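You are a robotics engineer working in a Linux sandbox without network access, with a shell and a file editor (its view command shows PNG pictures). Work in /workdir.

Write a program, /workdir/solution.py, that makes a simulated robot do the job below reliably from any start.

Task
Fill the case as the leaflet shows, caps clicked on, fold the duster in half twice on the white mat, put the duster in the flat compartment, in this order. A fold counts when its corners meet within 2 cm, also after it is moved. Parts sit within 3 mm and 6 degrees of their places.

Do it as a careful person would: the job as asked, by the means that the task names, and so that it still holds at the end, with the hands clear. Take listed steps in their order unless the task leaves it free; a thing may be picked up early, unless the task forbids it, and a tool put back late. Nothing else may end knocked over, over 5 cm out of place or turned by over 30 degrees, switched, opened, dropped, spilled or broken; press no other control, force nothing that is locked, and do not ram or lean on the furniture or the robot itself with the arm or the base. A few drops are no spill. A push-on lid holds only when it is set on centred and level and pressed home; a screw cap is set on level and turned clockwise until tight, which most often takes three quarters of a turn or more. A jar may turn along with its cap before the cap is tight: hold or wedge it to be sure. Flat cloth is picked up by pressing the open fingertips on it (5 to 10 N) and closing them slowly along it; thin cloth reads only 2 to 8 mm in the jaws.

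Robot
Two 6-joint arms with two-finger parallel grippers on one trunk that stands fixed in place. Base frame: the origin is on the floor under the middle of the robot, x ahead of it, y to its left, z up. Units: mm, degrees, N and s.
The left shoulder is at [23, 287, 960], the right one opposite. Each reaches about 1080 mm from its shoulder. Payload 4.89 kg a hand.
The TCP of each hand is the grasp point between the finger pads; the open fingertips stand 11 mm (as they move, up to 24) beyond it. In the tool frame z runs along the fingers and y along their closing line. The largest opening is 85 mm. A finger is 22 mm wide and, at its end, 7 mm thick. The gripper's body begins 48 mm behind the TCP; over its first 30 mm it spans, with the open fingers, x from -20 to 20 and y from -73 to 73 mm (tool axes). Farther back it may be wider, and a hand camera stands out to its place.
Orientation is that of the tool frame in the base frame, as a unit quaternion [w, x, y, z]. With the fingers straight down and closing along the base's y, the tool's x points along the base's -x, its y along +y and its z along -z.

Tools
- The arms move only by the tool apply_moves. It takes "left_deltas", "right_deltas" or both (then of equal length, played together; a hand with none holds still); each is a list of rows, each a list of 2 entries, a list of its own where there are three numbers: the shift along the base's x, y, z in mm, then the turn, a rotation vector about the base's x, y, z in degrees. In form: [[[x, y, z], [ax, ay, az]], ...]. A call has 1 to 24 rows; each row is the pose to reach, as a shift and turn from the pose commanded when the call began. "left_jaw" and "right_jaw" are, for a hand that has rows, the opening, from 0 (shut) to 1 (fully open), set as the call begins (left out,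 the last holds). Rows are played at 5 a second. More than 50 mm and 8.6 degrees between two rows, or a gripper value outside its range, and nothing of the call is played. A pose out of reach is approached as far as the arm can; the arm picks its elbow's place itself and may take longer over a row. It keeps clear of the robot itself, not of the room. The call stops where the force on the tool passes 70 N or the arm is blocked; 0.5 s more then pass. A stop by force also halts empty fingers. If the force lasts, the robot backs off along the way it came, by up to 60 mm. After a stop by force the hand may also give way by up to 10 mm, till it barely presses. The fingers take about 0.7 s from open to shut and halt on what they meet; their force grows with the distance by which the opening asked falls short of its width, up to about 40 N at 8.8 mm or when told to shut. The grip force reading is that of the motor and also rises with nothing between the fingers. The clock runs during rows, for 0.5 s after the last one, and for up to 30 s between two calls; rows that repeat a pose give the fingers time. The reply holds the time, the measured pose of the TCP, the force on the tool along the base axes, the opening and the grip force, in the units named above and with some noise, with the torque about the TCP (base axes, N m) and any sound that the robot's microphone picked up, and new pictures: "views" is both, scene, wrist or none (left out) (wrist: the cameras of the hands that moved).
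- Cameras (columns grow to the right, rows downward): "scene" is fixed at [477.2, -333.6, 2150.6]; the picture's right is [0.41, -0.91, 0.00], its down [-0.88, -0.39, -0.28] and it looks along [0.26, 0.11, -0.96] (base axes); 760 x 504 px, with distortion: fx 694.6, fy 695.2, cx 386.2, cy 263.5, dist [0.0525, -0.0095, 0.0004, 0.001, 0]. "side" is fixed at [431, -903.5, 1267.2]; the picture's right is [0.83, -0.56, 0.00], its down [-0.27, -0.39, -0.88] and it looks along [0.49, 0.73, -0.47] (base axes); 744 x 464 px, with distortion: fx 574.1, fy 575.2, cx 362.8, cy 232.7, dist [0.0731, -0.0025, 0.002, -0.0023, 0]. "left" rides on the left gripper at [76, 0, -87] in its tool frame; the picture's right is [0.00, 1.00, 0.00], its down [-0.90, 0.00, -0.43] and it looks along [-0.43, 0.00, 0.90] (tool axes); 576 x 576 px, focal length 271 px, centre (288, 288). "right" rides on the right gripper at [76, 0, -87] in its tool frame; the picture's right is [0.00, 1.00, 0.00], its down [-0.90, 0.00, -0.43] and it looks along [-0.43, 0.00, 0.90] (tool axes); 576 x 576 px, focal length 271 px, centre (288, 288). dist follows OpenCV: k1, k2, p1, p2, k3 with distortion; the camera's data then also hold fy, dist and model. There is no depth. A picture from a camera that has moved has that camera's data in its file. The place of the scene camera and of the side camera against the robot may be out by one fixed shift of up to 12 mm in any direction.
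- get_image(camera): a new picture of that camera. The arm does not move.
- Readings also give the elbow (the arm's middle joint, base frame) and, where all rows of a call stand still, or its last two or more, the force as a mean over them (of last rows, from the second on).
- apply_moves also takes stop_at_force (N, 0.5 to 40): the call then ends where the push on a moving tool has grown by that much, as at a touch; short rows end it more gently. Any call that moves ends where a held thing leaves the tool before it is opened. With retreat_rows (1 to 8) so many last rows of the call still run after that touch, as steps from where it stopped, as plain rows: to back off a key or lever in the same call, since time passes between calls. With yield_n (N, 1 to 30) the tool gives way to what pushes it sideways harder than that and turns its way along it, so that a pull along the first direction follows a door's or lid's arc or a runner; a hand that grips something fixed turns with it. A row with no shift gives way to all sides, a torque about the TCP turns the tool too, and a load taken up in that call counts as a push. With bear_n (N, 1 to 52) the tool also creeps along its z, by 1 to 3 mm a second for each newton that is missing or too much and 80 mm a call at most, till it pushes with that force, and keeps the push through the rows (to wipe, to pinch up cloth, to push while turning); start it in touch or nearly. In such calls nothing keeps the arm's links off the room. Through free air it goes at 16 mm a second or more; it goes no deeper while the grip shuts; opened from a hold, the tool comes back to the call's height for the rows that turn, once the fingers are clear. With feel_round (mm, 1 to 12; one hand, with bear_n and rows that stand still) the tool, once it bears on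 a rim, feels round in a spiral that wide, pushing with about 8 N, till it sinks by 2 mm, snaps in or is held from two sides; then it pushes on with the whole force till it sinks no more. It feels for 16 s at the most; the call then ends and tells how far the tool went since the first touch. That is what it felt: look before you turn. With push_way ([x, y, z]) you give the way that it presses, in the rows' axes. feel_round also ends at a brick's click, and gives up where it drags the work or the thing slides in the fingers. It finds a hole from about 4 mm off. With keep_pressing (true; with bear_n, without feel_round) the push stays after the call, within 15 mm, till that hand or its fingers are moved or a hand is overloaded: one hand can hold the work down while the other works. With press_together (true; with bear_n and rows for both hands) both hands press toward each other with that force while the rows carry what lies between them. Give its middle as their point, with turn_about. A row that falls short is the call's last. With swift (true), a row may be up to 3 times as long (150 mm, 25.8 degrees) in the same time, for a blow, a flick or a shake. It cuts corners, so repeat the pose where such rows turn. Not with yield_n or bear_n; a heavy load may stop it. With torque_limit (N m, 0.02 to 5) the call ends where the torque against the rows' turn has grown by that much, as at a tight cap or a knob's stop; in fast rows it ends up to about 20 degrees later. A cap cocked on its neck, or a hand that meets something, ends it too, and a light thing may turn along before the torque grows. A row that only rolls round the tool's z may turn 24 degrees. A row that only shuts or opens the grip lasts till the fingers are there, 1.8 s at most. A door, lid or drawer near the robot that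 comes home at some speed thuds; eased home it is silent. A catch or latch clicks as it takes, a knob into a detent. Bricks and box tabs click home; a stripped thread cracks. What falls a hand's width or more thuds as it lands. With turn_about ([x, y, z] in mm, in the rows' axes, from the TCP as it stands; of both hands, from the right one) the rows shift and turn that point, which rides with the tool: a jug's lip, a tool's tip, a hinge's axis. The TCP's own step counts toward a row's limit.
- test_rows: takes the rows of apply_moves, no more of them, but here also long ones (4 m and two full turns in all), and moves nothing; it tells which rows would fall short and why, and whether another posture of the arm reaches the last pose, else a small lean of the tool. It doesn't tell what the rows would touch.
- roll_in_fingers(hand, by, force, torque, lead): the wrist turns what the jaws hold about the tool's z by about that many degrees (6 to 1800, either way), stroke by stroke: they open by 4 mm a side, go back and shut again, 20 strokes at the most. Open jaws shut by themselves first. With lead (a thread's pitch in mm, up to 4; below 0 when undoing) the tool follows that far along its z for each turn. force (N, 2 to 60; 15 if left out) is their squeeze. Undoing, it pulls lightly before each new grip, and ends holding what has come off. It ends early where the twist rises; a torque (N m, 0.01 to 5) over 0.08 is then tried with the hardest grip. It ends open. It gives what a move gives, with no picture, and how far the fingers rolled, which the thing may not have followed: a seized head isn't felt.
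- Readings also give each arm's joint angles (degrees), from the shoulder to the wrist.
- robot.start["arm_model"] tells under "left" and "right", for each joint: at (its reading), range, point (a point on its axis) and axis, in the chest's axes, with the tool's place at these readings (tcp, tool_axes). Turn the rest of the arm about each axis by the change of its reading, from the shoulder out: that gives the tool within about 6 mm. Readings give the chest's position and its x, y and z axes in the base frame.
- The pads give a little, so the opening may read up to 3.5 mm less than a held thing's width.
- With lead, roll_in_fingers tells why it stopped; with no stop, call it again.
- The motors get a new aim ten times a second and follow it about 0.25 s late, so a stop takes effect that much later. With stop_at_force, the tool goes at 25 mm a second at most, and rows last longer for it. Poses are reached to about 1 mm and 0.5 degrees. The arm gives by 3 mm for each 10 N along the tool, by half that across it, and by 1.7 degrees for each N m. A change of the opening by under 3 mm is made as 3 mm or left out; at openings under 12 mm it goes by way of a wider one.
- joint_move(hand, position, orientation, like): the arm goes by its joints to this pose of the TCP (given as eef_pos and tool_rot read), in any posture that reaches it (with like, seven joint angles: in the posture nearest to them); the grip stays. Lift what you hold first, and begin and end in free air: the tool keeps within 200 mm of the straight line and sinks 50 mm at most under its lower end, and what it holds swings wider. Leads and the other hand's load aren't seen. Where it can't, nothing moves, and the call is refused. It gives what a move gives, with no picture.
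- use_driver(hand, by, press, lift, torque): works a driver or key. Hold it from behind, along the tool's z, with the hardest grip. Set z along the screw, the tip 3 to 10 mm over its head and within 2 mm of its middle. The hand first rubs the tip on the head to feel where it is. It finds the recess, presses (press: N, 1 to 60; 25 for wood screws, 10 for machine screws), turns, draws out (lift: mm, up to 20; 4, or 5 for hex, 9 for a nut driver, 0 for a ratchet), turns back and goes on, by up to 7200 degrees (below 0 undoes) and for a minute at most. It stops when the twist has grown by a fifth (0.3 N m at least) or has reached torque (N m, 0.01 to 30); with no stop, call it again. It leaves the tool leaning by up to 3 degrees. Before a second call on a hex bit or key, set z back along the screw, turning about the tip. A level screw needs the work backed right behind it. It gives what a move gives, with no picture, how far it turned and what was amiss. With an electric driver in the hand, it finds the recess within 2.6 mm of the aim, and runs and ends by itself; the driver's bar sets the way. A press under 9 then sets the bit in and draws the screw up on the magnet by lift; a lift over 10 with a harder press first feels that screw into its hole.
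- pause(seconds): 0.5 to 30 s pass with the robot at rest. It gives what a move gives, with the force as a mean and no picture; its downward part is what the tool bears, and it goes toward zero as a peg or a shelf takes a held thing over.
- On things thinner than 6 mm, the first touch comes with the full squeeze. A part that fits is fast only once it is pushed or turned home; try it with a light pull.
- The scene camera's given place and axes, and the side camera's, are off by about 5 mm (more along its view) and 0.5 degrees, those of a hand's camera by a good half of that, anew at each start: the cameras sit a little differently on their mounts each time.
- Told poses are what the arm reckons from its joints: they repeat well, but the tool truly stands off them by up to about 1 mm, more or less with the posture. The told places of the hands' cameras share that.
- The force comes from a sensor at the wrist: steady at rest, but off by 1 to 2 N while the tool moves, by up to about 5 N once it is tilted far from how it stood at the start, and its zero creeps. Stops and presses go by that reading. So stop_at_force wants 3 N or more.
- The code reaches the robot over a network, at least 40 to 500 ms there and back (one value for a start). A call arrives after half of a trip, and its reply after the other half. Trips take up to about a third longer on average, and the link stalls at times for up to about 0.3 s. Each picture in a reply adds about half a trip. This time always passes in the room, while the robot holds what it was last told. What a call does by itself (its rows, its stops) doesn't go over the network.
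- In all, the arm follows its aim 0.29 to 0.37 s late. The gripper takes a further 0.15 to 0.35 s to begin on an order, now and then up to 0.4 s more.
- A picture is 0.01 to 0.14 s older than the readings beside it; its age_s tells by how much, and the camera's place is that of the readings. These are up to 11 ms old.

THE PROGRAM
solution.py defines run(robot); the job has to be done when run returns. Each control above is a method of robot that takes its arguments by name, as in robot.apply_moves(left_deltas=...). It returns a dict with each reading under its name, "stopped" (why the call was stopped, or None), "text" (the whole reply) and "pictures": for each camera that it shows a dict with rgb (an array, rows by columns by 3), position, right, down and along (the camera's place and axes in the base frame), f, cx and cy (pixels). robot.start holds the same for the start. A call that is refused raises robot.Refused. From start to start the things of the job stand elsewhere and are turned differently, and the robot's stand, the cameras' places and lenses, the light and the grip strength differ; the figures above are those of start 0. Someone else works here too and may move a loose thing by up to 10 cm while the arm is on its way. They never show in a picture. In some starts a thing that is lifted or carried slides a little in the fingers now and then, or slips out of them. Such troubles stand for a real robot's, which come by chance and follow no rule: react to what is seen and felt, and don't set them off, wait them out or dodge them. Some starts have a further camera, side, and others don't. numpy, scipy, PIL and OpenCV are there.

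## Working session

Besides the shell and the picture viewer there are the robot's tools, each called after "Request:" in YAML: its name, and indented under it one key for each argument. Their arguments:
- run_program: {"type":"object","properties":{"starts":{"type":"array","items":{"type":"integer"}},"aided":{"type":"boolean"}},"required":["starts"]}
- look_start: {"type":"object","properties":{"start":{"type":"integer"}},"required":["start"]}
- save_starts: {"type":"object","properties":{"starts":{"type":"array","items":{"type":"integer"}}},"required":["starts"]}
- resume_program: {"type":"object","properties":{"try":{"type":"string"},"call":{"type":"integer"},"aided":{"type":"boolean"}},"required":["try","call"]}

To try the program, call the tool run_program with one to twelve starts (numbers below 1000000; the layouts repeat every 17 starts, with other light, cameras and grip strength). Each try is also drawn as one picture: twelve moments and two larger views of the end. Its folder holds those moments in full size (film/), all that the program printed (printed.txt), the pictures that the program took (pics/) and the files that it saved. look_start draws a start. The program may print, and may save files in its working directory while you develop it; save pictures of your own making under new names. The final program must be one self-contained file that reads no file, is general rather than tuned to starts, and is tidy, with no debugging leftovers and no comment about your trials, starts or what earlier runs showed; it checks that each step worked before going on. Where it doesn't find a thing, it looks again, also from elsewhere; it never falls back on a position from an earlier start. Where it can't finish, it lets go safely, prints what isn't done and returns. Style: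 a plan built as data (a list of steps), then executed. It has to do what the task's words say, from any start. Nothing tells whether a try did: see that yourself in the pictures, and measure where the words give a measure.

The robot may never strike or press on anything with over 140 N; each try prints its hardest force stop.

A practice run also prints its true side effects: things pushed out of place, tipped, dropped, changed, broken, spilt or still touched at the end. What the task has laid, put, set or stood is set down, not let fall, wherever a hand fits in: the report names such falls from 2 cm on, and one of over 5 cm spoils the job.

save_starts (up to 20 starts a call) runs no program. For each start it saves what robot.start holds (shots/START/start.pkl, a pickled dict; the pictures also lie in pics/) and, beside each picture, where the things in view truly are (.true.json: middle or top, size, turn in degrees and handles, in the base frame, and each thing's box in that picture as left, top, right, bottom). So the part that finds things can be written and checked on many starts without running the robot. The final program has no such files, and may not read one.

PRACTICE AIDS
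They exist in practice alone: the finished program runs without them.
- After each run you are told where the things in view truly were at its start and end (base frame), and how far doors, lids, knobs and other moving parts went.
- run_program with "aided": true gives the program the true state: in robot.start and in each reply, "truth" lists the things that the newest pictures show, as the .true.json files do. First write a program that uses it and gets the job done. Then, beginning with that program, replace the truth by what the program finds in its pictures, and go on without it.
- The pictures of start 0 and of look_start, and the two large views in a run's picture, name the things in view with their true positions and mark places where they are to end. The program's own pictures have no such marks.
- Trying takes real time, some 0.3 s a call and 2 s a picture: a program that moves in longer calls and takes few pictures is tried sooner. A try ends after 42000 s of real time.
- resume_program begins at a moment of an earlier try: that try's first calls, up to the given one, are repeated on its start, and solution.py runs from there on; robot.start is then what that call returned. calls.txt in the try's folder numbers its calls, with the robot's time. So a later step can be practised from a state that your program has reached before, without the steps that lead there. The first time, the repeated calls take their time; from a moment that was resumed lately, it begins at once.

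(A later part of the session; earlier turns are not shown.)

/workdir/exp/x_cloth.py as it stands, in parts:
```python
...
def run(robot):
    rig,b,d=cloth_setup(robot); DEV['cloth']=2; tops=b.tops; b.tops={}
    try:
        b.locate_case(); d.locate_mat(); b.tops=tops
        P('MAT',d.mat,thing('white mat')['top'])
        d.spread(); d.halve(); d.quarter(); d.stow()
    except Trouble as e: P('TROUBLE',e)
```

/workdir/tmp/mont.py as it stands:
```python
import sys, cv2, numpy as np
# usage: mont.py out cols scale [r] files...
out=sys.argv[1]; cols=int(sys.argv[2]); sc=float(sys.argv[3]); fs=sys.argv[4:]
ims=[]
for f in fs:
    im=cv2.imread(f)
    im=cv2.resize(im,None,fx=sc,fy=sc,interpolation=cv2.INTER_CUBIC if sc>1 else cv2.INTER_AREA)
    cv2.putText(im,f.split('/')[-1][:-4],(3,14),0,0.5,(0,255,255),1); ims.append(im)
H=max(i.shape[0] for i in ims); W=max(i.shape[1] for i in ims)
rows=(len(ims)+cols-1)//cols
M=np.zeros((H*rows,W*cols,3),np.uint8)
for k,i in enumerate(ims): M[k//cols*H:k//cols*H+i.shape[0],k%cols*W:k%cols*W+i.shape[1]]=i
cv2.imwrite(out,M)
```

Request:
run_program:
  starts: [14,1,3]
  aided: true

```text
start 14: the program ran to its end; ended at 467 s after 230 calls; force stops 1, the hardest at 84 N; side effects: none; picture: runs/050_start14/film.png
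truly, at the start (base frame, mm): eyepiece case middle [770.0, 2.0, 752.0], turned -93.0 degrees; red eyepiece middle [702.0, -339.0, 771.0], turned -43.0 degrees; yellow eyepiece middle [911.0, -274.0, 771.0], turned -66.0 degrees; blue eyepiece middle [729.0, -210.0, 771.0], turned -66.0 degrees; brass extender tube middle [780.0, -281.0, 779.0], turned 109.0 degrees; lens fluid bottle middle [990.0, -78.0, 780.0], turned -49.0 degrees; orange dust blower middle [802.0, -199.0, 791.0], turned -25.0 degrees; white eye cap middle [983.0, -252.0, 747.0], turned 128.0 degrees; white eye cap middle [987.0, -165.0, 747.0], turned 166.0 degrees; white eye cap middle [631.0, -324.0, 747.0], turned -80.0 degrees; green tube cap middle [883.0, -197.0, 747.0], turned -11.0 degrees; teal bottle cap middle [777.0, -427.0, 747.0], turned 159.0 degrees; duster middle [806.0, 282.0, 758.0], its own corners [[766.0, 352.0, 743.0], [803.0, 287.0, 743.0], [890.0, 177.0, 743.0], [769.0, 248.0, 743.0]], 21% lying open; white mat top [790.0, 300.0, 742.0], turned -90.0 degrees; flat compartment top [704.0, 6.0, 745.0], turned -93.0 degrees
truly, at the end (base frame, mm): eyepiece case middle [770.0, 2.0, 752.0], turned -93.0 degrees; red eyepiece middle [702.0, -339.0, 771.0], turned -43.0 degrees; yellow eyepiece middle [911.0, -274.0, 771.0], turned -66.0 degrees; blue eyepiece middle [729.0, -210.0, 771.0], turned -66.0 degrees; brass extender tube middle [780.0, -281.0, 779.0], turned 109.0 degrees; lens fluid bottle middle [990.0, -78.0, 780.0], turned -49.0 degrees; orange dust blower middle [802.0, -199.0, 791.0], turned -25.0 degrees; white eye cap middle [983.0, -252.0, 747.0], turned 128.0 degrees; white eye cap middle [987.0, -165.0, 747.0], turned 166.0 degrees; white eye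 cap middle [631.0, -324.0, 747.0], turned -80.0 degrees; green tube cap middle [883.0, -197.0, 747.0], turned -11.0 degrees; teal bottle cap middle [777.0, -427.0, 747.0], turned 159.0 degrees; duster middle [810.0, 335.0, 753.0], its own corners [[905.0, 395.0, 744.0], [759.0, 348.0, 743.0], [819.0, 162.0, 743.0], [823.0, 368.0, 743.0]], 28% lying open; white mat top [790.0, 300.0, 742.0], turned -90.0 degrees; flat compartment top [704.0, 6.0, 745.0], turned -93.0 degrees; eyepiece leaflet middle [1138.0, 11.0, 873.0], turned -92.0 degrees

start 1: the program ran to its end; ended at 573 s after 292 calls; force stops 0; side effects: none; picture: runs/050_start1/film.png
truly, at the start (base frame, mm): eyepiece case middle [679.0, -10.0, 752.0], turned -88.0 degrees; red eyepiece middle [665.0, -167.0, 771.0], turned -5.0 degrees; yellow eyepiece middle [810.0, -174.0, 771.0], turned 110.0 degrees; blue eyepiece middle [635.0, -371.0, 771.0], turned -83.0 degrees; brass extender tube middle [597.0, -161.0, 779.0], turned 17.0 degrees; lens fluid bottle middle [556.0, -246.0, 780.0], turned -95.0 degrees; orange dust blower middle [814.0, -251.0, 791.0], turned -73.0 degrees; white eye cap middle [802.0, -395.0, 747.0], turned -50.0 degrees; white eye cap middle [620.0, -291.0, 747.0], turned -146.0 degrees; white eye cap middle [533.0, -339.0, 747.0], turned -59.0 degrees; green tube cap middle [714.0, -262.0, 747.0], turned -122.0 degrees; teal bottle cap middle [738.0, -369.0, 747.0], turned -68.0 degrees; duster middle [609.0, 322.0, 758.0], its own corners [[568.0, 380.0, 743.0], [611.0, 316.0, 743.0], [703.0, 233.0, 743.0], [585.0, 268.0, 743.0]], 19% lying open; white mat top [690.0, 300.0, 742.0], turned -90.0 degrees; flat compartment top [613.0, -13.0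, 745.0], turned -88.0 degrees
truly, at the end (base frame, mm): eyepiece case middle [679.0, -10.0, 752.0], turned -88.0 degrees; red eyepiece middle [665.0, -167.0, 771.0], turned -5.0 degrees; yellow eyepiece middle [810.0, -174.0, 771.0], turned 110.0 degrees; blue eyepiece middle [635.0, -371.0, 771.0], turned -83.0 degrees; brass extender tube middle [597.0, -161.0, 779.0], turned 17.0 degrees; lens fluid bottle middle [556.0, -246.0, 780.0], turned -95.0 degrees; orange dust blower middle [814.0, -251.0, 791.0], turned -73.0 degrees; white eye cap middle [802.0, -395.0, 747.0], turned -50.0 degrees; white eye cap middle [620.0, -291.0, 747.0], turned -146.0 degrees; white eye cap middle [533.0, -339.0, 747.0], turned -59.0 degrees; green tube cap middle [714.0, -262.0, 747.0], turned -122.0 degrees; teal bottle cap middle [738.0, -369.0, 747.0], turned -68.0 degrees; duster middle [679.0, 318.0, 757.0], its own corners [[608.0, 303.0, 748.0], [667.0, 331.0, 763.0], [603.0, 280.0, 743.0], [657.0, 279.0, 744.0]], 27% lying open; white mat top [690.0, 300.0, 742.0], turned -90.0 degrees; flat compartment top [613.0, -13.0, 745.0], turned -88.0 degrees; eyepiece leaflet middle [1019.0, 104.0, 873.0], turned -104.0 degrees

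start 3: the program ran to its end; ended at 443 s after 215 calls; force stops 1, the hardest at 86 N; side effects: none; picture: runs/050_start3/film.png
truly, at the start (base frame, mm): eyepiece case middle [439.0, -255.0, 752.0], turned -91.0 degrees; red eyepiece middle [278.0, -502.0, 771.0], turned 65.0 degrees; yellow eyepiece middle [303.0, -421.0, 771.0], turned 76.0 degrees; blue eyepiece middle [548.0, -505.0, 771.0], turned -3.0 degrees; brass extender tube middle [525.0, -675.0, 779.0], turned 109.0 degrees; lens fluid bottle middle [374.0, -527.0, 780.0], turned -168.0 degrees; orange dust blower middle [556.0, -400.0, 791.0], turned 8.0 degrees; white eye cap middle [278.0, -614.0, 747.0], turned 65.0 degrees; white eye cap middle [421.0, -416.0, 747.0], turned -45.0 degrees; white eye cap middle [537.0, -598.0, 747.0], turned 60.0 degrees; green tube cap middle [354.0, -639.0, 747.0], turned -96.0 degrees; teal bottle cap middle [486.0, -424.0, 747.0], turned -134.0 degrees; duster middle [394.0, 60.0, 760.0], its own corners [[372.0, 137.0, 743.0], [425.0, 61.0, 743.0], [471.0, -49.0, 747.0], [354.0, 43.0, 743.0]], 25% lying open; white mat top [440.0, 50.0, 742.0], turned -90.0 degrees; flat compartment top [374.0, -253.0, 745.0], turned -91.0 degrees; finned lamp block middle [410.0, -1010.0, 762.0], turned -90.0 degrees
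truly, at the end (base frame, mm): eyepiece case middle [439.0, -255.0, 752.0], turned -91.0 degrees; red eyepiece middle [278.0, -502.0, 771.0], turned 65.0 degrees; yellow eyepiece middle [303.0, -421.0, 771.0], turned 76.0 degrees; blue eyepiece middle [548.0, -505.0, 771.0], turned -3.0 degrees; brass extender tube middle [525.0, -675.0, 779.0], turned 109.0 degrees; lens fluid bottle middle [374.0, -527.0, 780.0], turned -168.0 degrees; orange dust blower middle [556.0, -400.0, 791.0], turned 8.0 degrees; white eye cap middle [278.0, -614.0, 747.0], turned 65.0 degrees; white eye cap middle [421.0, -416.0, 747.0], turned -45.0 degrees; white eye cap middle [537.0, -598.0, 747.0], turned 60.0 degrees; green tube cap middle [354.0, -639.0, 747.0], turned -96.0 degrees; teal bottle cap middle [486.0, -424.0, 747.0], turned -134.0 degrees; duster middle [475.0, 110.0, 743.0], its own corners [[285.0, 115.0, 743.0], [479.0, -81.0, 743.0], [660.0, 106.0, 744.0], [489.0, 300.0, 741.0]], 95% lying open; white mat top [440.0, 50.0, 742.0], turned -90.0 degrees; flat compartment top [374.0, -253.0, 745.0], turned -91.0 degrees
```

```bash
cd /workdir && C=8 S=0.42 python3 tmp/sum.py 050_start14 050_start3 | cut -c1-300 | head -90
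```

```text
== 050_start14
 [o022 0.19]
 pluck (True, 'L1.5/36')
   o034 len 283 end [ 7 -3 -283] hold [ 6 4 17] bearing 65 widths [ 8 21 42] true 1 [-3 -3 -4]  catch (True, 'R1.5/37', [14, -0, -9])
   o049 len 341 end [ 72 17 -333] hold [-1 2 17] bearing 80 widths [47 49 48] true 3 [-6 -1 -3]  catch (True, 'L1.5/36', [13, -0, -1])
lay_triangle unroll [o061 0.52] stroke [o068 0.78] stroke [o075 0.79] L2.0/12(-0.2 0)
 pluck (True, 'L2/12')
   o091 len 178 end [ 29 9 -175] hold [ -5 -12 17] bearing -90 widths [20 39 58] true 1 [ 6 2 -3]  catch (True, 'R2/37', [-3, -1, -1])
   o106 len 275 end [ -13 30 -273] hold [ 10 -14 16] bearing 65 widths [73 57 51] true 3 [-14 1 -3]  catch (True, 'L1.5/36', [10, -0, -7])
   o121 len 340 end [ 26 18 -338] hold [ 6 2 17] bearing -30 widths [50 41 30] true 1 [-1 -3 -3]  catch (True, 'R1.5/37', [8, 0, -11])
lay_triangle unroll [o133 0.44] stroke <<#137 STOP 5 (left hand): the force on the tool passed its limit at 84 N (the readings are from >> [o140 0.44] stroke [o147 0.36] stroke [o154 0.39] stroke
 pluck (True, 'L1.5/36')
   o177 len 338 end [ 34 19 -336] hold [ 4 -1 17] bearing -85 widths [29 40 57] true 2 [-1 -2 -9]  catch (True, 'R1.5/37', [18, -0, -5]) <<#185 N>>
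   o192 len 358 end [ 51 19 -354] hold [-4 1 17] bearing -35 widths [ 8 26 43] true 0 [-3 -1 -7]  catch (True, 'L1.5/37', [24, -0, 5])
lay_triangle unroll [o204 0.47] stroke [o211 0.29] stroke [o218 0.27] stroke [o225 0.26] stroke
TROUBLE the duster could not be spread out
== 050_start3
 [o022 0.24]
 pluck (True, 'L1.6/38')
   o037 len 292 end [ 31 -4 -291] hold [ 0 5 16] bearing 70 widths [ 5 28 46] true 1 [ 2 -0 -2]  catch (True, 'R1.6/38', [13, -0, -2])
   o052 len 340 end [ 14 56 -335] hold [ 2 -12 16] bearing 55 widths [70 53 32] true 3 [-10 2 -17]  catch (True, 'L1.6/38', [29, -1, -4])
lay_triangle unroll [o063 0.55] stroke [o070 0.82] stroke [o077 0.90] [258,237,269,277] gaps [10,31,7,3]  [[-3,-1,1],[3,5,1],[-87,6,1],[6,0,-1]] stroke [o084 0.92] [254,253,269,269] gaps [6,34,7,3]  [[-3,-1,1],[8,-1,1],[-81,15,4],[6,0,-1]] stroke mis34.5 L2.4/9(-0.3 0)
 pluck (True, 'L1.9/8')
   o105 len 183 end [ -30 7 -181] hold [17 15 15] bearing 25 widths [14 10 10] true 3 [ 5 13 2]  catch (True, 'R1.6/39', [2, -1, -6])
   o120 len 357 end [ 34 -10 -356] hold [ 1 -6 17] bearing -80 widths [27 41 60] true 1 [ -4 0 -10]  catch (True, 'L1.6/39', [20, -0, -8])
lay_triangle unroll [o131 0.49] stroke [o138 0.63] stroke [o145 0.49] stroke [o152 0.47] stroke <<#165 STOP 2 (left hand): the force on the tool passed its limit at 86 N (the readings are from >> L8.4/37(1.3 0)
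 pluck (True, 'L7.6/33')
   o175 len 352 end [ 2 -28 -351] hold [-2 -1 17] bearing 20 widths [37 8 24] true 1 [-1 -0 -5]  catch (True, 'R1.6/39', [20, -1, 2]) <<#183 N>>
   o190 len 348 end [ 42 39 -343] hold [-3 -7 17] bearing 0 widths [41 16 27] true 3 [ 4 2 -15]  catch (True, 'L1.6/39', [34, -1, 2])
lay_triangle unroll [o201 0.51] stroke [o208 0.84] stroke [o215 0.95] [262,263,263,262] gaps [4,5,5,3]  [[-2,0,1],[11,-6,1],[0,2,2],[10,5,-1]]
TROUBLE the duster could not be spread out
```

View /workdir/tmp/m.png

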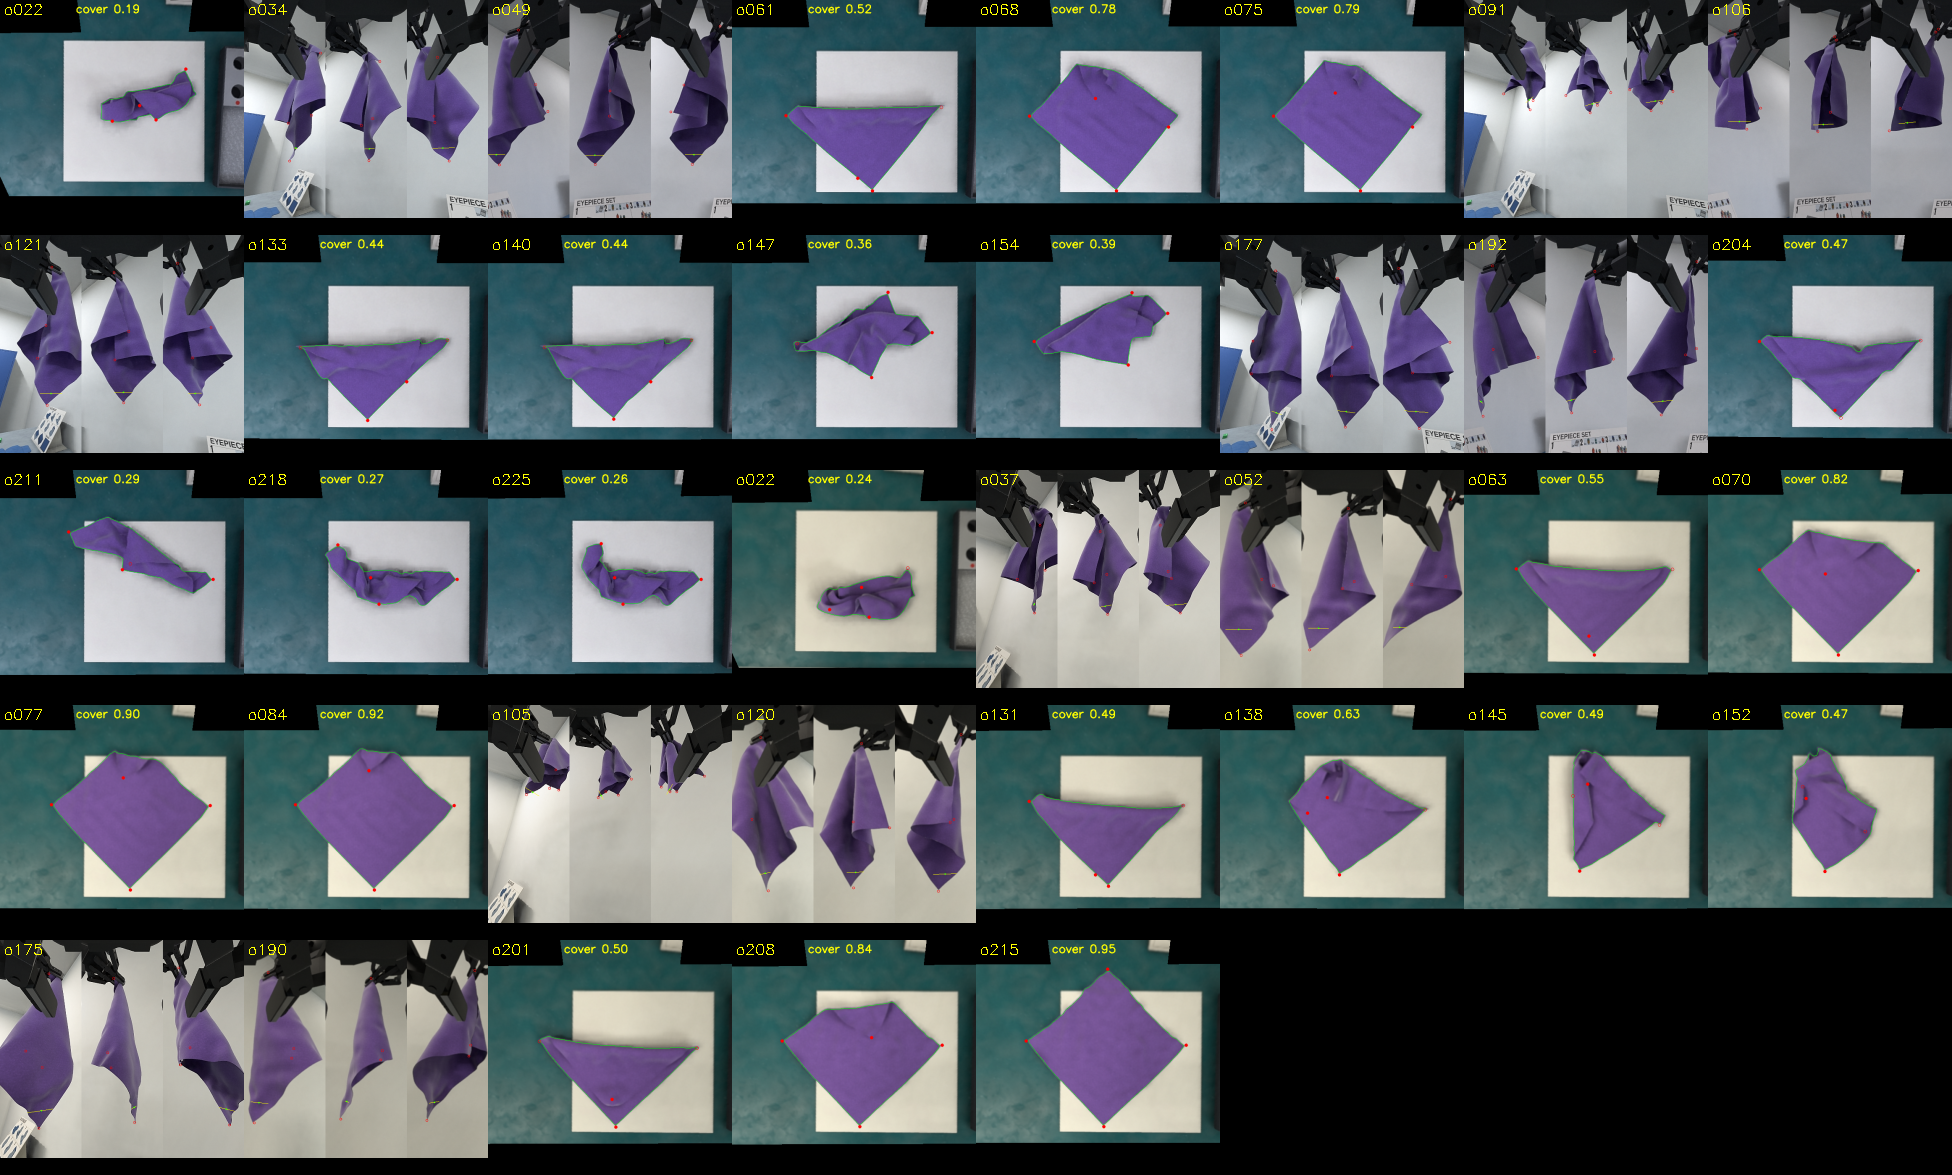

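```bash
cd /workdir && C=6 S=0.55 python3 tmp/sum.py 050_start1 >/dev/null; python3 - <<'E'
import subprocess,glob
subprocess.run(['python3','tmp/mont.py','tmp/m.png','6','0.55']+sorted(glob.glob('runs/050_start1/o*.png')))
E
N=0 python3 tmp/sum.py 050_start1 | cut -c1-400 | head -22
```

```text
== 050_start1
 [o022 0.18]
 pluck (True, 'L2.3/39')
   o034 len 151 end [ 8 2 -151] hold [17 10 16] bearing -45 widths [37 33 36] true 2 [-1 15 3]  catch (True, 'R2.3/10', [18, -1, 9]) <<#40 )>> <<#42 )>> <<#48 )>>
   o049 len 320 end [ 35 38 -316] hold [ -3 -17 16] bearing 55 widths [56 45 44] true 0 [-3 6 -4] <<#50 )>> <<#51 )>>  catch (False, 'L0/28', [9, 16, 145]) <<#56 )>> <<#61 )>>
   o062 len 324 end [ 63 39 -316] hold [ 0 -15 16] bearing 75 widths [46 48 46] true 0 [-31 6 -2] <<#63 )>> <<#64 )>>  catch (False, 'L0/31', [9, 17, 146]) <<#69 )>> <<#74 )>>
   o075 len 325 end [ 67 41 -316] hold [ 0 -15 16] bearing 80 widths [46 47 45] true 0 [-36 4 -3] <<#76 )>> <<#77 )>>  catch (False, 'L0/31', [9, 15, 144]) <<#82 )>> <<#87 )>>
   o088 len 325 end [ 67 41 -315] hold [ 0 -15 16] bearing 80 widths [44 45 44] true 0 [-35 4 -3] <<#89 )>> <<#90 )>>  catch (False, 'L0/31', [8, 15, 146]) <<#95 )>> <<#100 )>>
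   o101 len 325 end [ 65 41 -316] hold [ 0 -15 16] bearing 75 widths [43 45 43] true 0 [-33 4 -2] <<#102 )>> <<#103 )>>  catch (False, 'L0/32', [8, 15, 145]) <<#108 )>> [o115 0.23]
 pluck (True, 'L1.7/39')
   o127 len 276 end [ 4 11 -276] hold [-4 -3 16] bearing -30 widths [40 32 26] true 0 [ 7 11 -19]  catch (True, 'R1.7/38', [44, 8, 4]) <<#133 )>> <<#135 )>> <<#136 N>> <<#139 )>> <<#141 )>>
   o142 len 355 end [ -39 18 -352] hold [20 7 20] bearing 75 widths [21 21 21] true 2 [48 19 15] <<#143 )>>  catch (False, 'L0/28', [14, 1, 39]) <<#154 )>>
   o155 len 329 end [ 9 40 -327] hold [ 2 -1 18] bearing -15 widths [24 14 18] true 2 [-1 -4 -9]  catch (True, 'L1.7/38', [24, 1, -0])
lay_triangle unroll [o167 0.51] stroke [o174 0.78] stroke [o181 0.77] stroke [o188 0.67] stroke L2.0/36(-0.8 0)
 pluck (True, 'L2/36')
   o211 len 240 end [ 29 10 -238] hold [-6 -2 17] bearing -20 widths [49 37 24] true 1 [ 2 1 -4]  catch (True, 'R1.7/39', [21, -0, 6]) <<#217 STOP 15 (left hand): the arm was blocked (arm near the other arm)>> <<#225 1>>
   o226 len 344 end [ 5 6 -344] hold [ 6 -6 17] bearing 10 widths [52 16 13] true 3 [ 1 4 -13] <<#227 1>> <<#228 1>>  catch (False, 'L0/29', [21, 17, 136]) <<#238 1>>
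   o239 len 344 end [ 9 6 -344] hold [ 5 -7 17] bearing 15 widths [54 18 17] true 3 [ -5 4 -13] <<#240 1>> <<#241 1>>  catch (False, 'L0/31', [22, 14, 133]) <<#251 1>>
   o252 len 343 end [ 12 4 -343] hold [ 2 -6 17] bearing 15 widths [54 17 17] true 3 [ -9 5 -14] <<#253 1>> <<#254 1>>  catch (False, 'L0/31', [22, 17, 136]) <<#264 1>>
   o265 len 343 end [ 10 5 -343] hold [ 4 -7 16] bearing 15 widths [54 17 17] true 3 [ -7 4 -14] <<#266 1>> <<#267 1>>  catch (False, 'L0/28', [22, 15, 135]) <<#277 1>>
   o278 len 343 end [ 9 5 -343] hold [ 4 -7 16] bearing 15 widths [54 17 17] true 3 [ -6 5 -14] <<#279 1>> <<#280 1>>  catch (False, 'L0/31', [22, 17, 136]) <<#285 1>> [o292 0.27]
TROUBLE the duster could not be spread out
```

View /workdir/tmp/m.png

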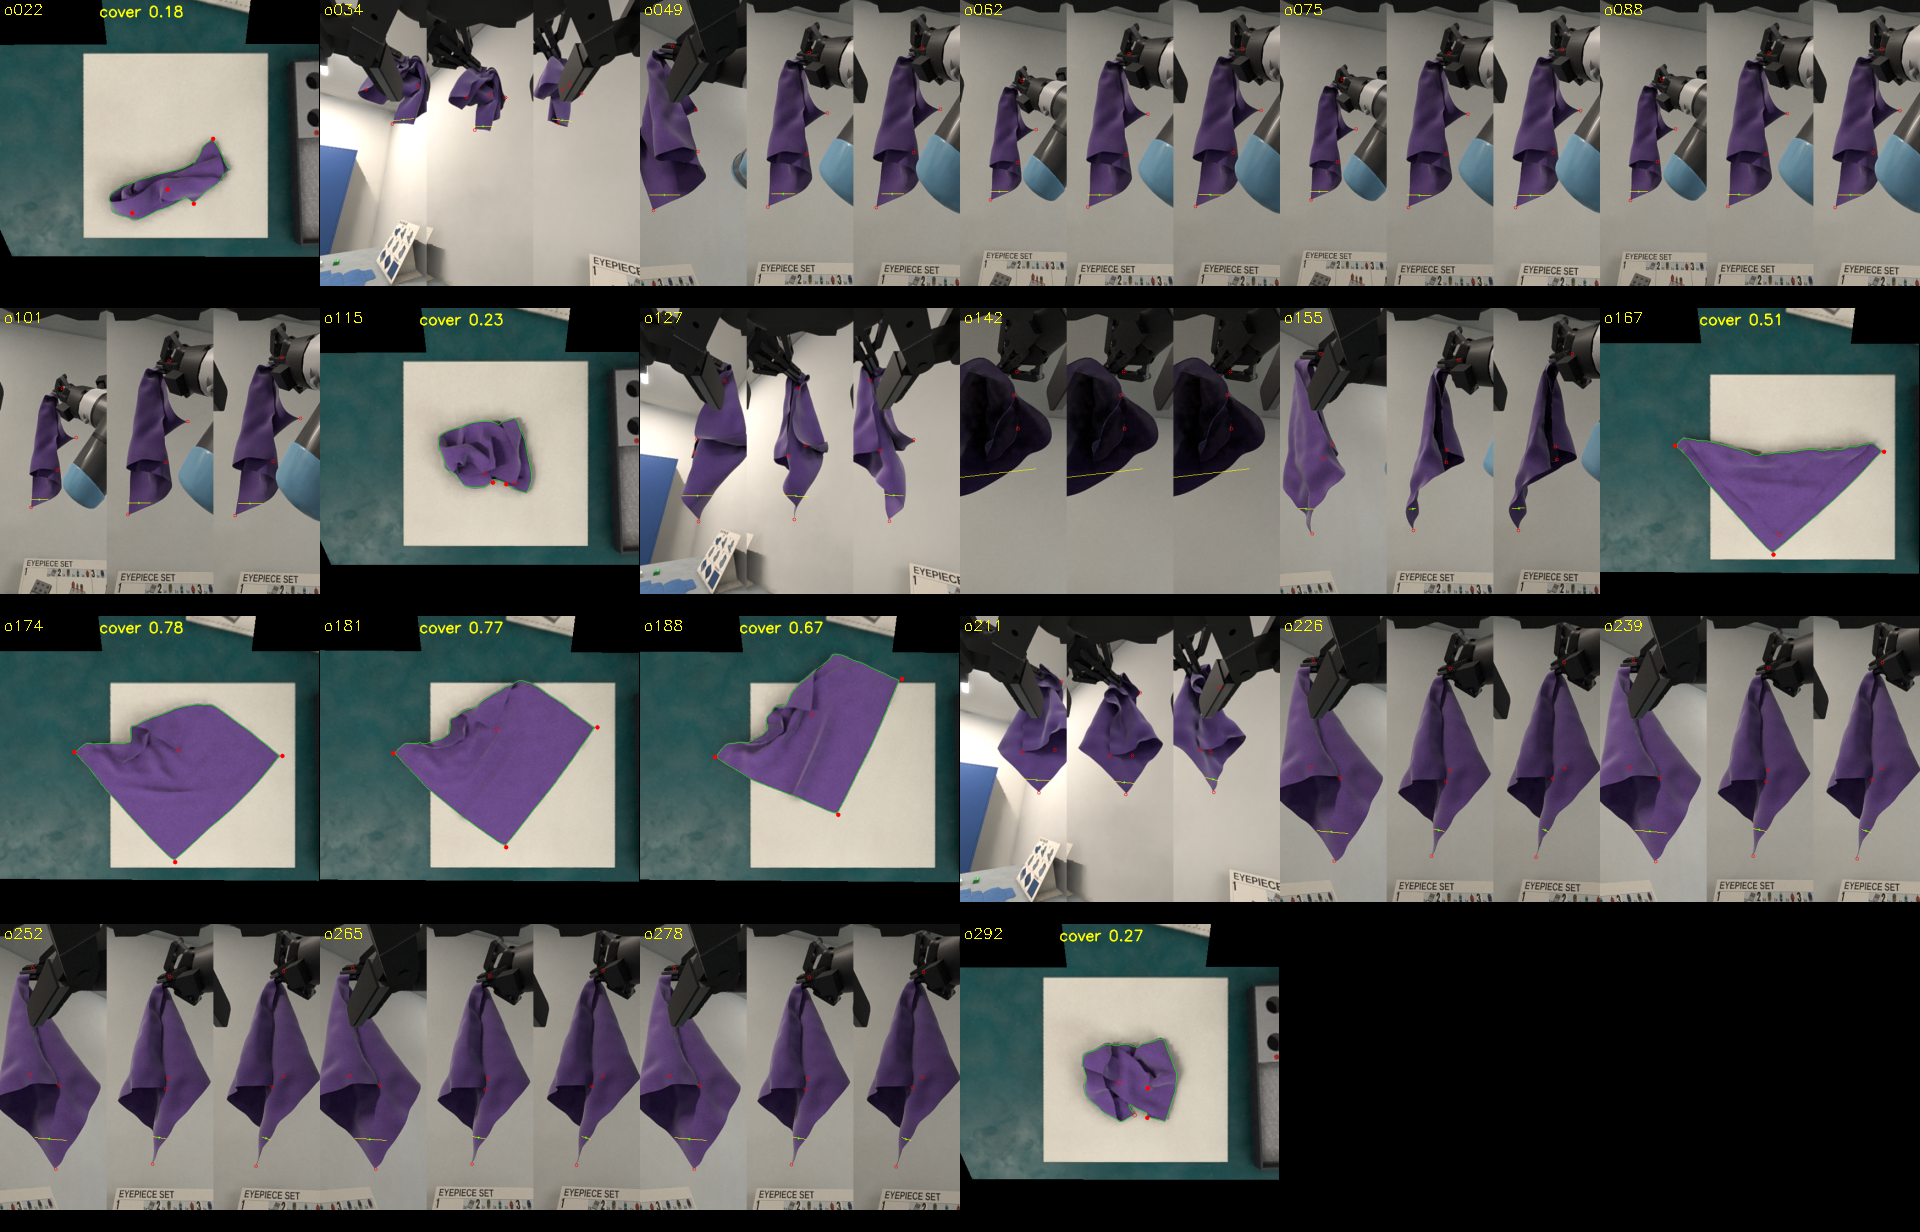

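```bash
cd /workdir && grep -E '^#(39|40|41|42|43|45|47|48|50|51|133|135|136|139|217|218|219|220|221|225|227|228) ' runs/050_start1/log.txt | sed -E 's/\[\[.*\]\] //; s/out of reach, approached as far as the arm can//' | cut -c1-330; grep -hE '^#(185) ' runs/050_start14/log.txt | sed -E 's/\[\[.*\]\] //' | cut -c1-400
```

```text
#39 t=86 r=697 wheel/carry  l[ 608.8  304.7 1465. ] F[2 0 1] g2.3/39 r[ 648.6  163.9 1464.5] F[-4 -8 -3] g2.3/9 0.17 z1485 
#40 t=91 r=755 wheel/carry  l[ 628.8  241.6 1391. ] F[ 4 -1  2] g2.3/39 r[ 633.6  228.1 1507. ] F[-4 -9 -5] g2.3/9 0.07 z1531 right hand : row 17 (row 17: joint 3 at its end (1 is at the shoulder); short by 3.0 mm and 5.0 degrees)
#41 t=93 r=781 spread/hang_by_diagonal  l[ 628.8  241.7 1391. ] F[ 4 -1  2] g59.7/0 0.10 z1530 
#42 t=94 r=790 spread/hang_by_diagonal  l[ 612.3  243.7 1388.9] F[ 5 -3 -1] g59.7/1 0.10 z1529 left hand : row 1 (row 1: the arm would meet the other arm; short by 19.0 mm and 0.0 degrees)
#43 t=96 r=810 hang_by_diagonal/inspect  l[ 555.2  397.5 1291.2] F[ 3 -1  0] g85.1/0 0.11 z1532 
#45 t=102 r=861 hang_by_diagonal/inspect get_image 0.11 z1532 
#47 t=104 r=882 hang_by_diagonal/inspect get_image 0.11 z1532 
#48 t=106 r=894 hang_by_diagonal/inspect  l[ 484.2  236.9 1290.2] F[3 0 1] g85.1/0 0.11 z1532 left hand : row 2 (row 2: the arm would meet the other arm; short by 37.0 mm and 3.0 degrees)
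#50 t=108 r=918 hang_by_diagonal/catch  l[ 484.3  237.  1290.2] F[3 0 1] g70.3/0 0.11 z1532 left hand : row 1 (row 1: the arm would meet the other arm; short by 21.0 mm and 8.0 degrees)
#51 t=109 r=928 hang_by_diagonal/catch  l[ 484.3  237.  1290.2] F[3 0 1] g70.3/0 0.11 z1532 left hand : row 1 (row 1: the arm would meet the other arm; short by 22.0 mm and 5.0 degrees)
#133 t=270 r=2419 wheel/carry  l[ 626.9  245.8 1271.9] F[ 4 -1  3] g1.7/39 r[ 634.9  223.7 1508.3] F[-4 -9 -6] g1.7/38 0.11 z1542 right hand : row 15 (row 15: the arm would meet the other arm; short by 2.0 mm and 3.0 degrees)
#135 t=273 r=2457 spread/hang_by_diagonal  l[ 625.6  245.5 1271. ] F[ 4 -2  2] g60.1/0 0.10 z1543 left hand : row 1 (row 1: the arm would meet the other arm; short by 34.0 mm and 0.0 degrees)
#136 t=275 r=2473 hang_by_diagonal/inspect  l[ 626.1  246.1 1270.8] F[6 1 0] g84.8/0 0.12 z1543 left hand : row 1 (row 1: the arm would meet the other arm; short by 33.0 mm and 8.0 degrees) | the right forearm leant on something, up to 5 N
#139 t=282 r=2539 hang_by_diagonal/inspect  l[ 626.1  246.1 1270.8] F[6 1 0] g84.8/0 0.11 z1543 left hand : row 1 (row 1: the arm would meet the other arm; short by 30.0 mm and 7.0 degrees)
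#217 t=436 r=4151 wheel/carry  l[ 626.6  251.9 1308. ] F[ 4 -1  2] g2.0/36 r[ 635.9  221.  1511.3] F[-4 -8 -5] g1.7/39 0.13 z1535 right hand : row 15 (row 15: joint 3 at its end (1 is at the shoulder); short by 3.0 mm and 4.0 degrees) | stops so far: 1 | STOP 15 (left hand): the arm was blocked (arm near the other arm)
#218 t=439 r=4174 spread/hang_by_diagonal  l[ 626.4  250.7 1308.2] F[ 4 -2  2] g60.1/0 0.13 z1536 stops so far: 1
#219 t=440 r=4187 spread/hang_by_diagonal  l[ 518.8  264.4 1298. ] F[ 4 -1  2] g60.1/0 0.21 z1536 stops so far: 1
#220 t=442 r=4203 hang_by_diagonal/inspect  l[ 560.1  391.7 1289.9] F[ 3 -1  1] g84.8/0 0.13 z1536 stops so far: 1
#221 t=448 r=4248 hang_by_diagonal/inspect pause 0.14 z1536 stops so far: 1
#225 t=451 r=4278 hang_by_diagonal/inspect  l[ 489.6  225.1 1289. ] F[3 0 2] g84.8/0 0.14 z1536 left hand : row 2 (row 2: the arm would meet the other arm; short by 32.0 mm and 3.0 degrees) | stops so far: 1
#227 t=454 r=4298 hang_by_diagonal/catch  l[ 489.6  225.2 1288. ] F[3 0 1] g70.0/0 0.14 z1536 left hand : row 1 (row 1: the arm would meet the other arm; short by 30.0 mm and 6.0 degrees) | stops so far: 1
#228 t=455 r=4307 hang_by_diagonal/catch  l[ 497.9  225.3 1283.7] F[ 3 -1  1] g70.0/0 0.14 z1536 left hand : row 1 (row 1: the arm would meet the other arm; short by 15.0 mm and 2.0 degrees) | stops so far: 1
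#185 t=379 r=3061 spread/hang_by_diagonal  l[ 626.1  196.  1203.7] F[ 0 -4 -2] g60.5/0 0.08 z1535 left hand out of reach, approached as far as the arm can: row 2 (row 2: joint 4 at its end (1 is at the shoulder); short by 7.0 mm and 0.0 degrees) | stops so far: 1, the hardest at 84 N
```

```bash
cd /workdir && sed -n '/^#63 /,/^#90 /p' runs/050_start3/log.txt | grep -E '^#|OUTL' | grep -v look | cut -c1-170; echo; sed -n '/^#201 /,/^#215 /p' runs/050_start3/log.txt | grep -E '^#|OUTL' | grep -v look| cut -c1-170; grep -E '^#(13[4-7]) ' runs/050_start14/log.txt | cut -c1-250;  grep -E '^#(16[2-5]) ' runs/050_start3/log.txt | cut -c1-250; for k in 1 3 14; do grep '^#' runs/050_start$k/log.txt | tail -1 | cut -c1-30; done
```

```text
OUTLINE o063 cover 0.552 whole True ear 182 
#64 t=138 r=995 unroll/stroke  l[362.  122.5 796.6] F[0 0 1] g0.0/25 [[289,109,743],[493,-77,747],[334,122,743],[494,295,741]] 0.56 z772 
#65 t=140 r=1001 unroll/stroke  l[362.3 122.9 770.1] F[0 0 0] g0.0/25 [[289,109,743],[493,-77,747],[334,122,743],[494,295,741]] 0.56 z772 
#66 t=141 r=1014 stroke/bear  l[361.9 122.5 767.4] F[-1  1  5] g0.0/26 [[289,109,743],[493,-77,747],[334,122,743],[494,295,741]] 0.56 z772 
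#67 t=145 r=1055 stroke/bear  l[567.7 114.3 766.7] F[-4  0  9] g0.0/26 [[289,109,743],[490,-81,743],[483,140,743],[492,297,741]] 0.81 z775 
#68 t=147 r=1067 unroll/stroke  l[567.8 114.4 835.9] F[0 0 0] g0.0/26 [[289,109,743],[490,-81,743],[482,140,743],[492,297,741]] 0.82 z772 
OUTLINE o070 cover 0.822 whole True ear 103 
#71 t=152 r=1080 unroll/stroke  l[507.  143.2 796.3] F[0 1 0] g0.0/31 [[289,109,743],[490,-81,743],[482,140,743],[492,297,741]] 0.82 z772 
#72 t=154 r=1086 unroll/stroke  l[506.7 142.5 769.9] F[0 0 0] g0.0/32 [[289,109,743],[490,-81,743],[482,140,743],[492,297,741]] 0.82 z772 
#73 t=155 r=1093 stroke/bear  l[506.9 142.3 767.2] F[-1  0  3] g0.0/31 [[289,109,743],[490,-81,743],[482,140,743],[492,297,741]] 0.82 z772 
#74 t=157 r=1111 stroke/bear  l[586.  128.3 767.1] F[-2  0  3] g0.0/31 [[289,109,743],[490,-81,743],[558,128,743],[492,297,741]] 0.89 z772 
#75 t=159 r=1120 unroll/stroke  l[585.4 128.1 836.5] F[0 0 0] g0.0/32 [[289,109,743],[490,-81,743],[556,126,743],[492,297,741]] 0.89 z769 
OUTLINE o077 cover 0.903 whole True ear 64 
#78 t=164 r=1132 unroll/stroke  l[578.7 134.3 796.1] F[0 0 1] g0.0/28 [[289,109,743],[490,-81,743],[556,126,743],[492,297,741]] 0.89 z769 
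#79 t=166 r=1138 unroll/stroke  l[576.9 134.  770.5] F[0 0 1] g0.0/28 [[289,109,743],[490,-81,743],[556,126,743],[492,297,741]] 0.89 z769 
#80 t=167 r=1147 stroke/bear  l[577.8 133.3 767.5] F[0 0 1] g0.0/28 [[289,109,743],[490,-81,743],[556,127,743],[492,297,741]] 0.89 z770 
#81 t=168 r=1160 stroke/bear  l[597.5 129.9 767.2] F[-2  1  5] g0.0/28 [[289,109,743],[490,-81,743],[575,123,743],[492,297,741]] 0.90 z771 
#82 t=170 r=1172 unroll/stroke  l[597.1 130.2 835.3] F[0 0 0] g0.0/28 [[289,109,743],[490,-81,743],[573,123,747],[492,297,741]] 0.91 z767 
OUTLINE o084 cover 0.918 whole True ear 55 
#85 t=175 r=1189 unroll/stroke  l[591.8 115.2 796.4] F[0 0 0] g0.0/30 [[289,109,743],[490,-81,743],[573,122,746],[492,297,741]] 0.91 z767 
#86 t=177 r=1199 unroll/stroke  l[592.4 113.9 769.9] F[0 0 1] g0.0/30 [[289,109,743],[490,-81,743],[573,126,744],[492,297,741]] 0.91 z765 
#87 t=178 r=1213 stroke/bear  l[592.4 114.9 767.4] F[0 1 3] g0.0/29 [[289,109,743],[489,-81,743],[572,123,743],[492,297,741]] 0.90 z768 
#88 t=180 r=1227 stroke/bear  l[611.7 113.4 767.3] F[-2  0  4] g0.0/30 [[290,109,743],[490,-81,743],[592,122,743],[492,297,741]] 0.92 z766 
#89 t=181 r=1238 unroll/stroke  l[612.3 113.9 836.1] F[0 0 0] g0.0/30 [[290,109,743],[491,-81,743],[587,134,757],[492,297,741]] 0.92 z768 
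#90 t=184 r=1247 pinch/set_down  l[479.5 108.5 801.6] F[0 0 1] g56.4/0 [[290,109,743],[491,-81,743],[587,134,758],[492,297,741]] 0.92 z768 

OUTLINE o201 cover 0.505 whole True ear 192 
#202 t=420 r=3263 unroll/stroke  l[338.1 129.1 796.4] F[0 0 0] g0.0/31 [[284,115,743],[472,-78,759],[350,124,743],[488,297,751]] 0.51 z776 stops so far: 1, the hardest at
#203 t=422 r=3273 unroll/stroke  l[338.4 128.8 770.3] F[-1  0  1] g0.0/32 [[284,115,743],[473,-78,758],[349,120,743],[487,296,753]] 0.50 z776 stops so far: 1, the hardest
#204 t=423 r=3289 stroke/bear  l[337.6 129.6 768.3] F[0 0 0] g0.0/31 [[284,115,743],[472,-78,760],[349,122,743],[487,296,753]] 0.50 z776 stops so far: 1, the hardest at 8
#205 t=427 r=3341 stroke/bear  l[561.8 112.5 766.9] F[-2  0  5] g0.0/31 [[285,115,743],[479,-81,743],[499,87,743],[489,300,741]] 0.83 z772 stops so far: 1, the hardest at
#206 t=428 r=3356 unroll/stroke  l[561.9 112.4 836.2] F[-1  0  0] g0.0/32 [[285,115,743],[479,-81,743],[497,87,743],[489,300,741]] 0.83 z770 stops so far: 1, the hardest 
OUTLINE o208 cover 0.840 whole True ear 97 
#209 t=434 r=3372 unroll/stroke  l[508.6  87.8 795.6] F[0 0 0] g0.0/30 [[285,115,743],[479,-81,743],[497,87,743],[489,300,741]] 0.83 z770 stops so far: 1, the hardest at 
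#210 t=435 r=3382 unroll/stroke  l[508.9  87.5 770.1] F[-1  0  0] g0.0/30 [[285,115,743],[479,-81,743],[496,85,743],[489,300,741]] 0.83 z770 stops so far: 1, the hardest 
#211 t=437 r=3399 stroke/bear  l[508.9  87.6 767.3] F[0 0 3] g0.0/30 [[285,115,743],[479,-81,743],[496,85,743],[489,300,741]] 0.83 z770 stops so far: 1, the hardest at 86
#212 t=439 r=3421 stroke/bear  l[580.8  95.  767.1] F[-2  0  2] g0.0/30 [[285,115,743],[479,-81,743],[567,92,743],[489,300,741]] 0.89 z774 stops so far: 1, the hardest at
#213 t=440 r=3435 unroll/stroke  l[580.7  95.4 836. ] F[-1  0  0] g0.0/31 [[285,115,743],[479,-81,743],[660,106,744],[489,300,741]] 0.95 z751 stops so far: 1, the hardest
#134 t=281 r=2334 unroll/stroke  l[691.3 344.8 796.9] F[0 0 1] g0.0/29 [[638,375,743],[829,185,759],[730,282,744],[811,535,768]] 0.45 z775 
#135 t=283 r=2338 unroll/stroke  l[691.7 345.1 769.4] F[0 1 1] g0.0/30 [[638,375,743],[829,185,759],[730,282,744],[811,535,768]] 0.45 z775 
#136 t=284 r=2345 stroke/bear  l[691.9 345.1 767.2] F[1 0 2] g0.0/30 [[638,375,743],[829,185,759],[730,282,744],[811,535,768]] 0.45 z775 
#137 t=286 r=2354 stroke/bear  l[730.  344.4 767.1] F[1 0 2] g0.0/30 [[641,370,743],[829,185,759],[730,282,744],[812,535,768]] 0.44 z775 stops so far: 1, the hardest at 84 N | STOP 5 (left hand): the force on the tool passed its limit at 84 N (the re
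#162 t=332 r=2490 set_down/bear  l[445.8 118.9 762.8] F[ 1 -2 12] g56.4/2 [[547,217,746],[507,211,743],[333,141,745],[410,109,749]] 0.46 z772 
#163 t=334 r=2510 pinch/bear  l[445.2 120.8 765.2] F[ 0  1 15] g42.0/4 [[547,217,747],[507,210,744],[334,141,745],[409,118,751]] 0.45 z772 
#164 t=335 r=2521 pinch/bear  l[444.2 119.9 766.8] F[-3  4 14] g28.8/3 [[545,215,747],[505,205,743],[336,140,744],[412,120,763]] 0.44 z771 
#165 t=337 r=2533 pinch/bear  l[444.6 119.  768.2] F[0 0 1] g14.4/0 [[542,213,748],[504,202,743],[339,140,753],[418,121,763]] 0.43 z770 stops so far: 1, the hardest at 86 N | STOP 2 (left hand): the force on the tool passed its limit at 86 N (the rea
#292 t=573 r=5310 spread/look 
#215 t=443 r=3447 unroll/look 
#230 t=467 r=3804 unroll/strok
```

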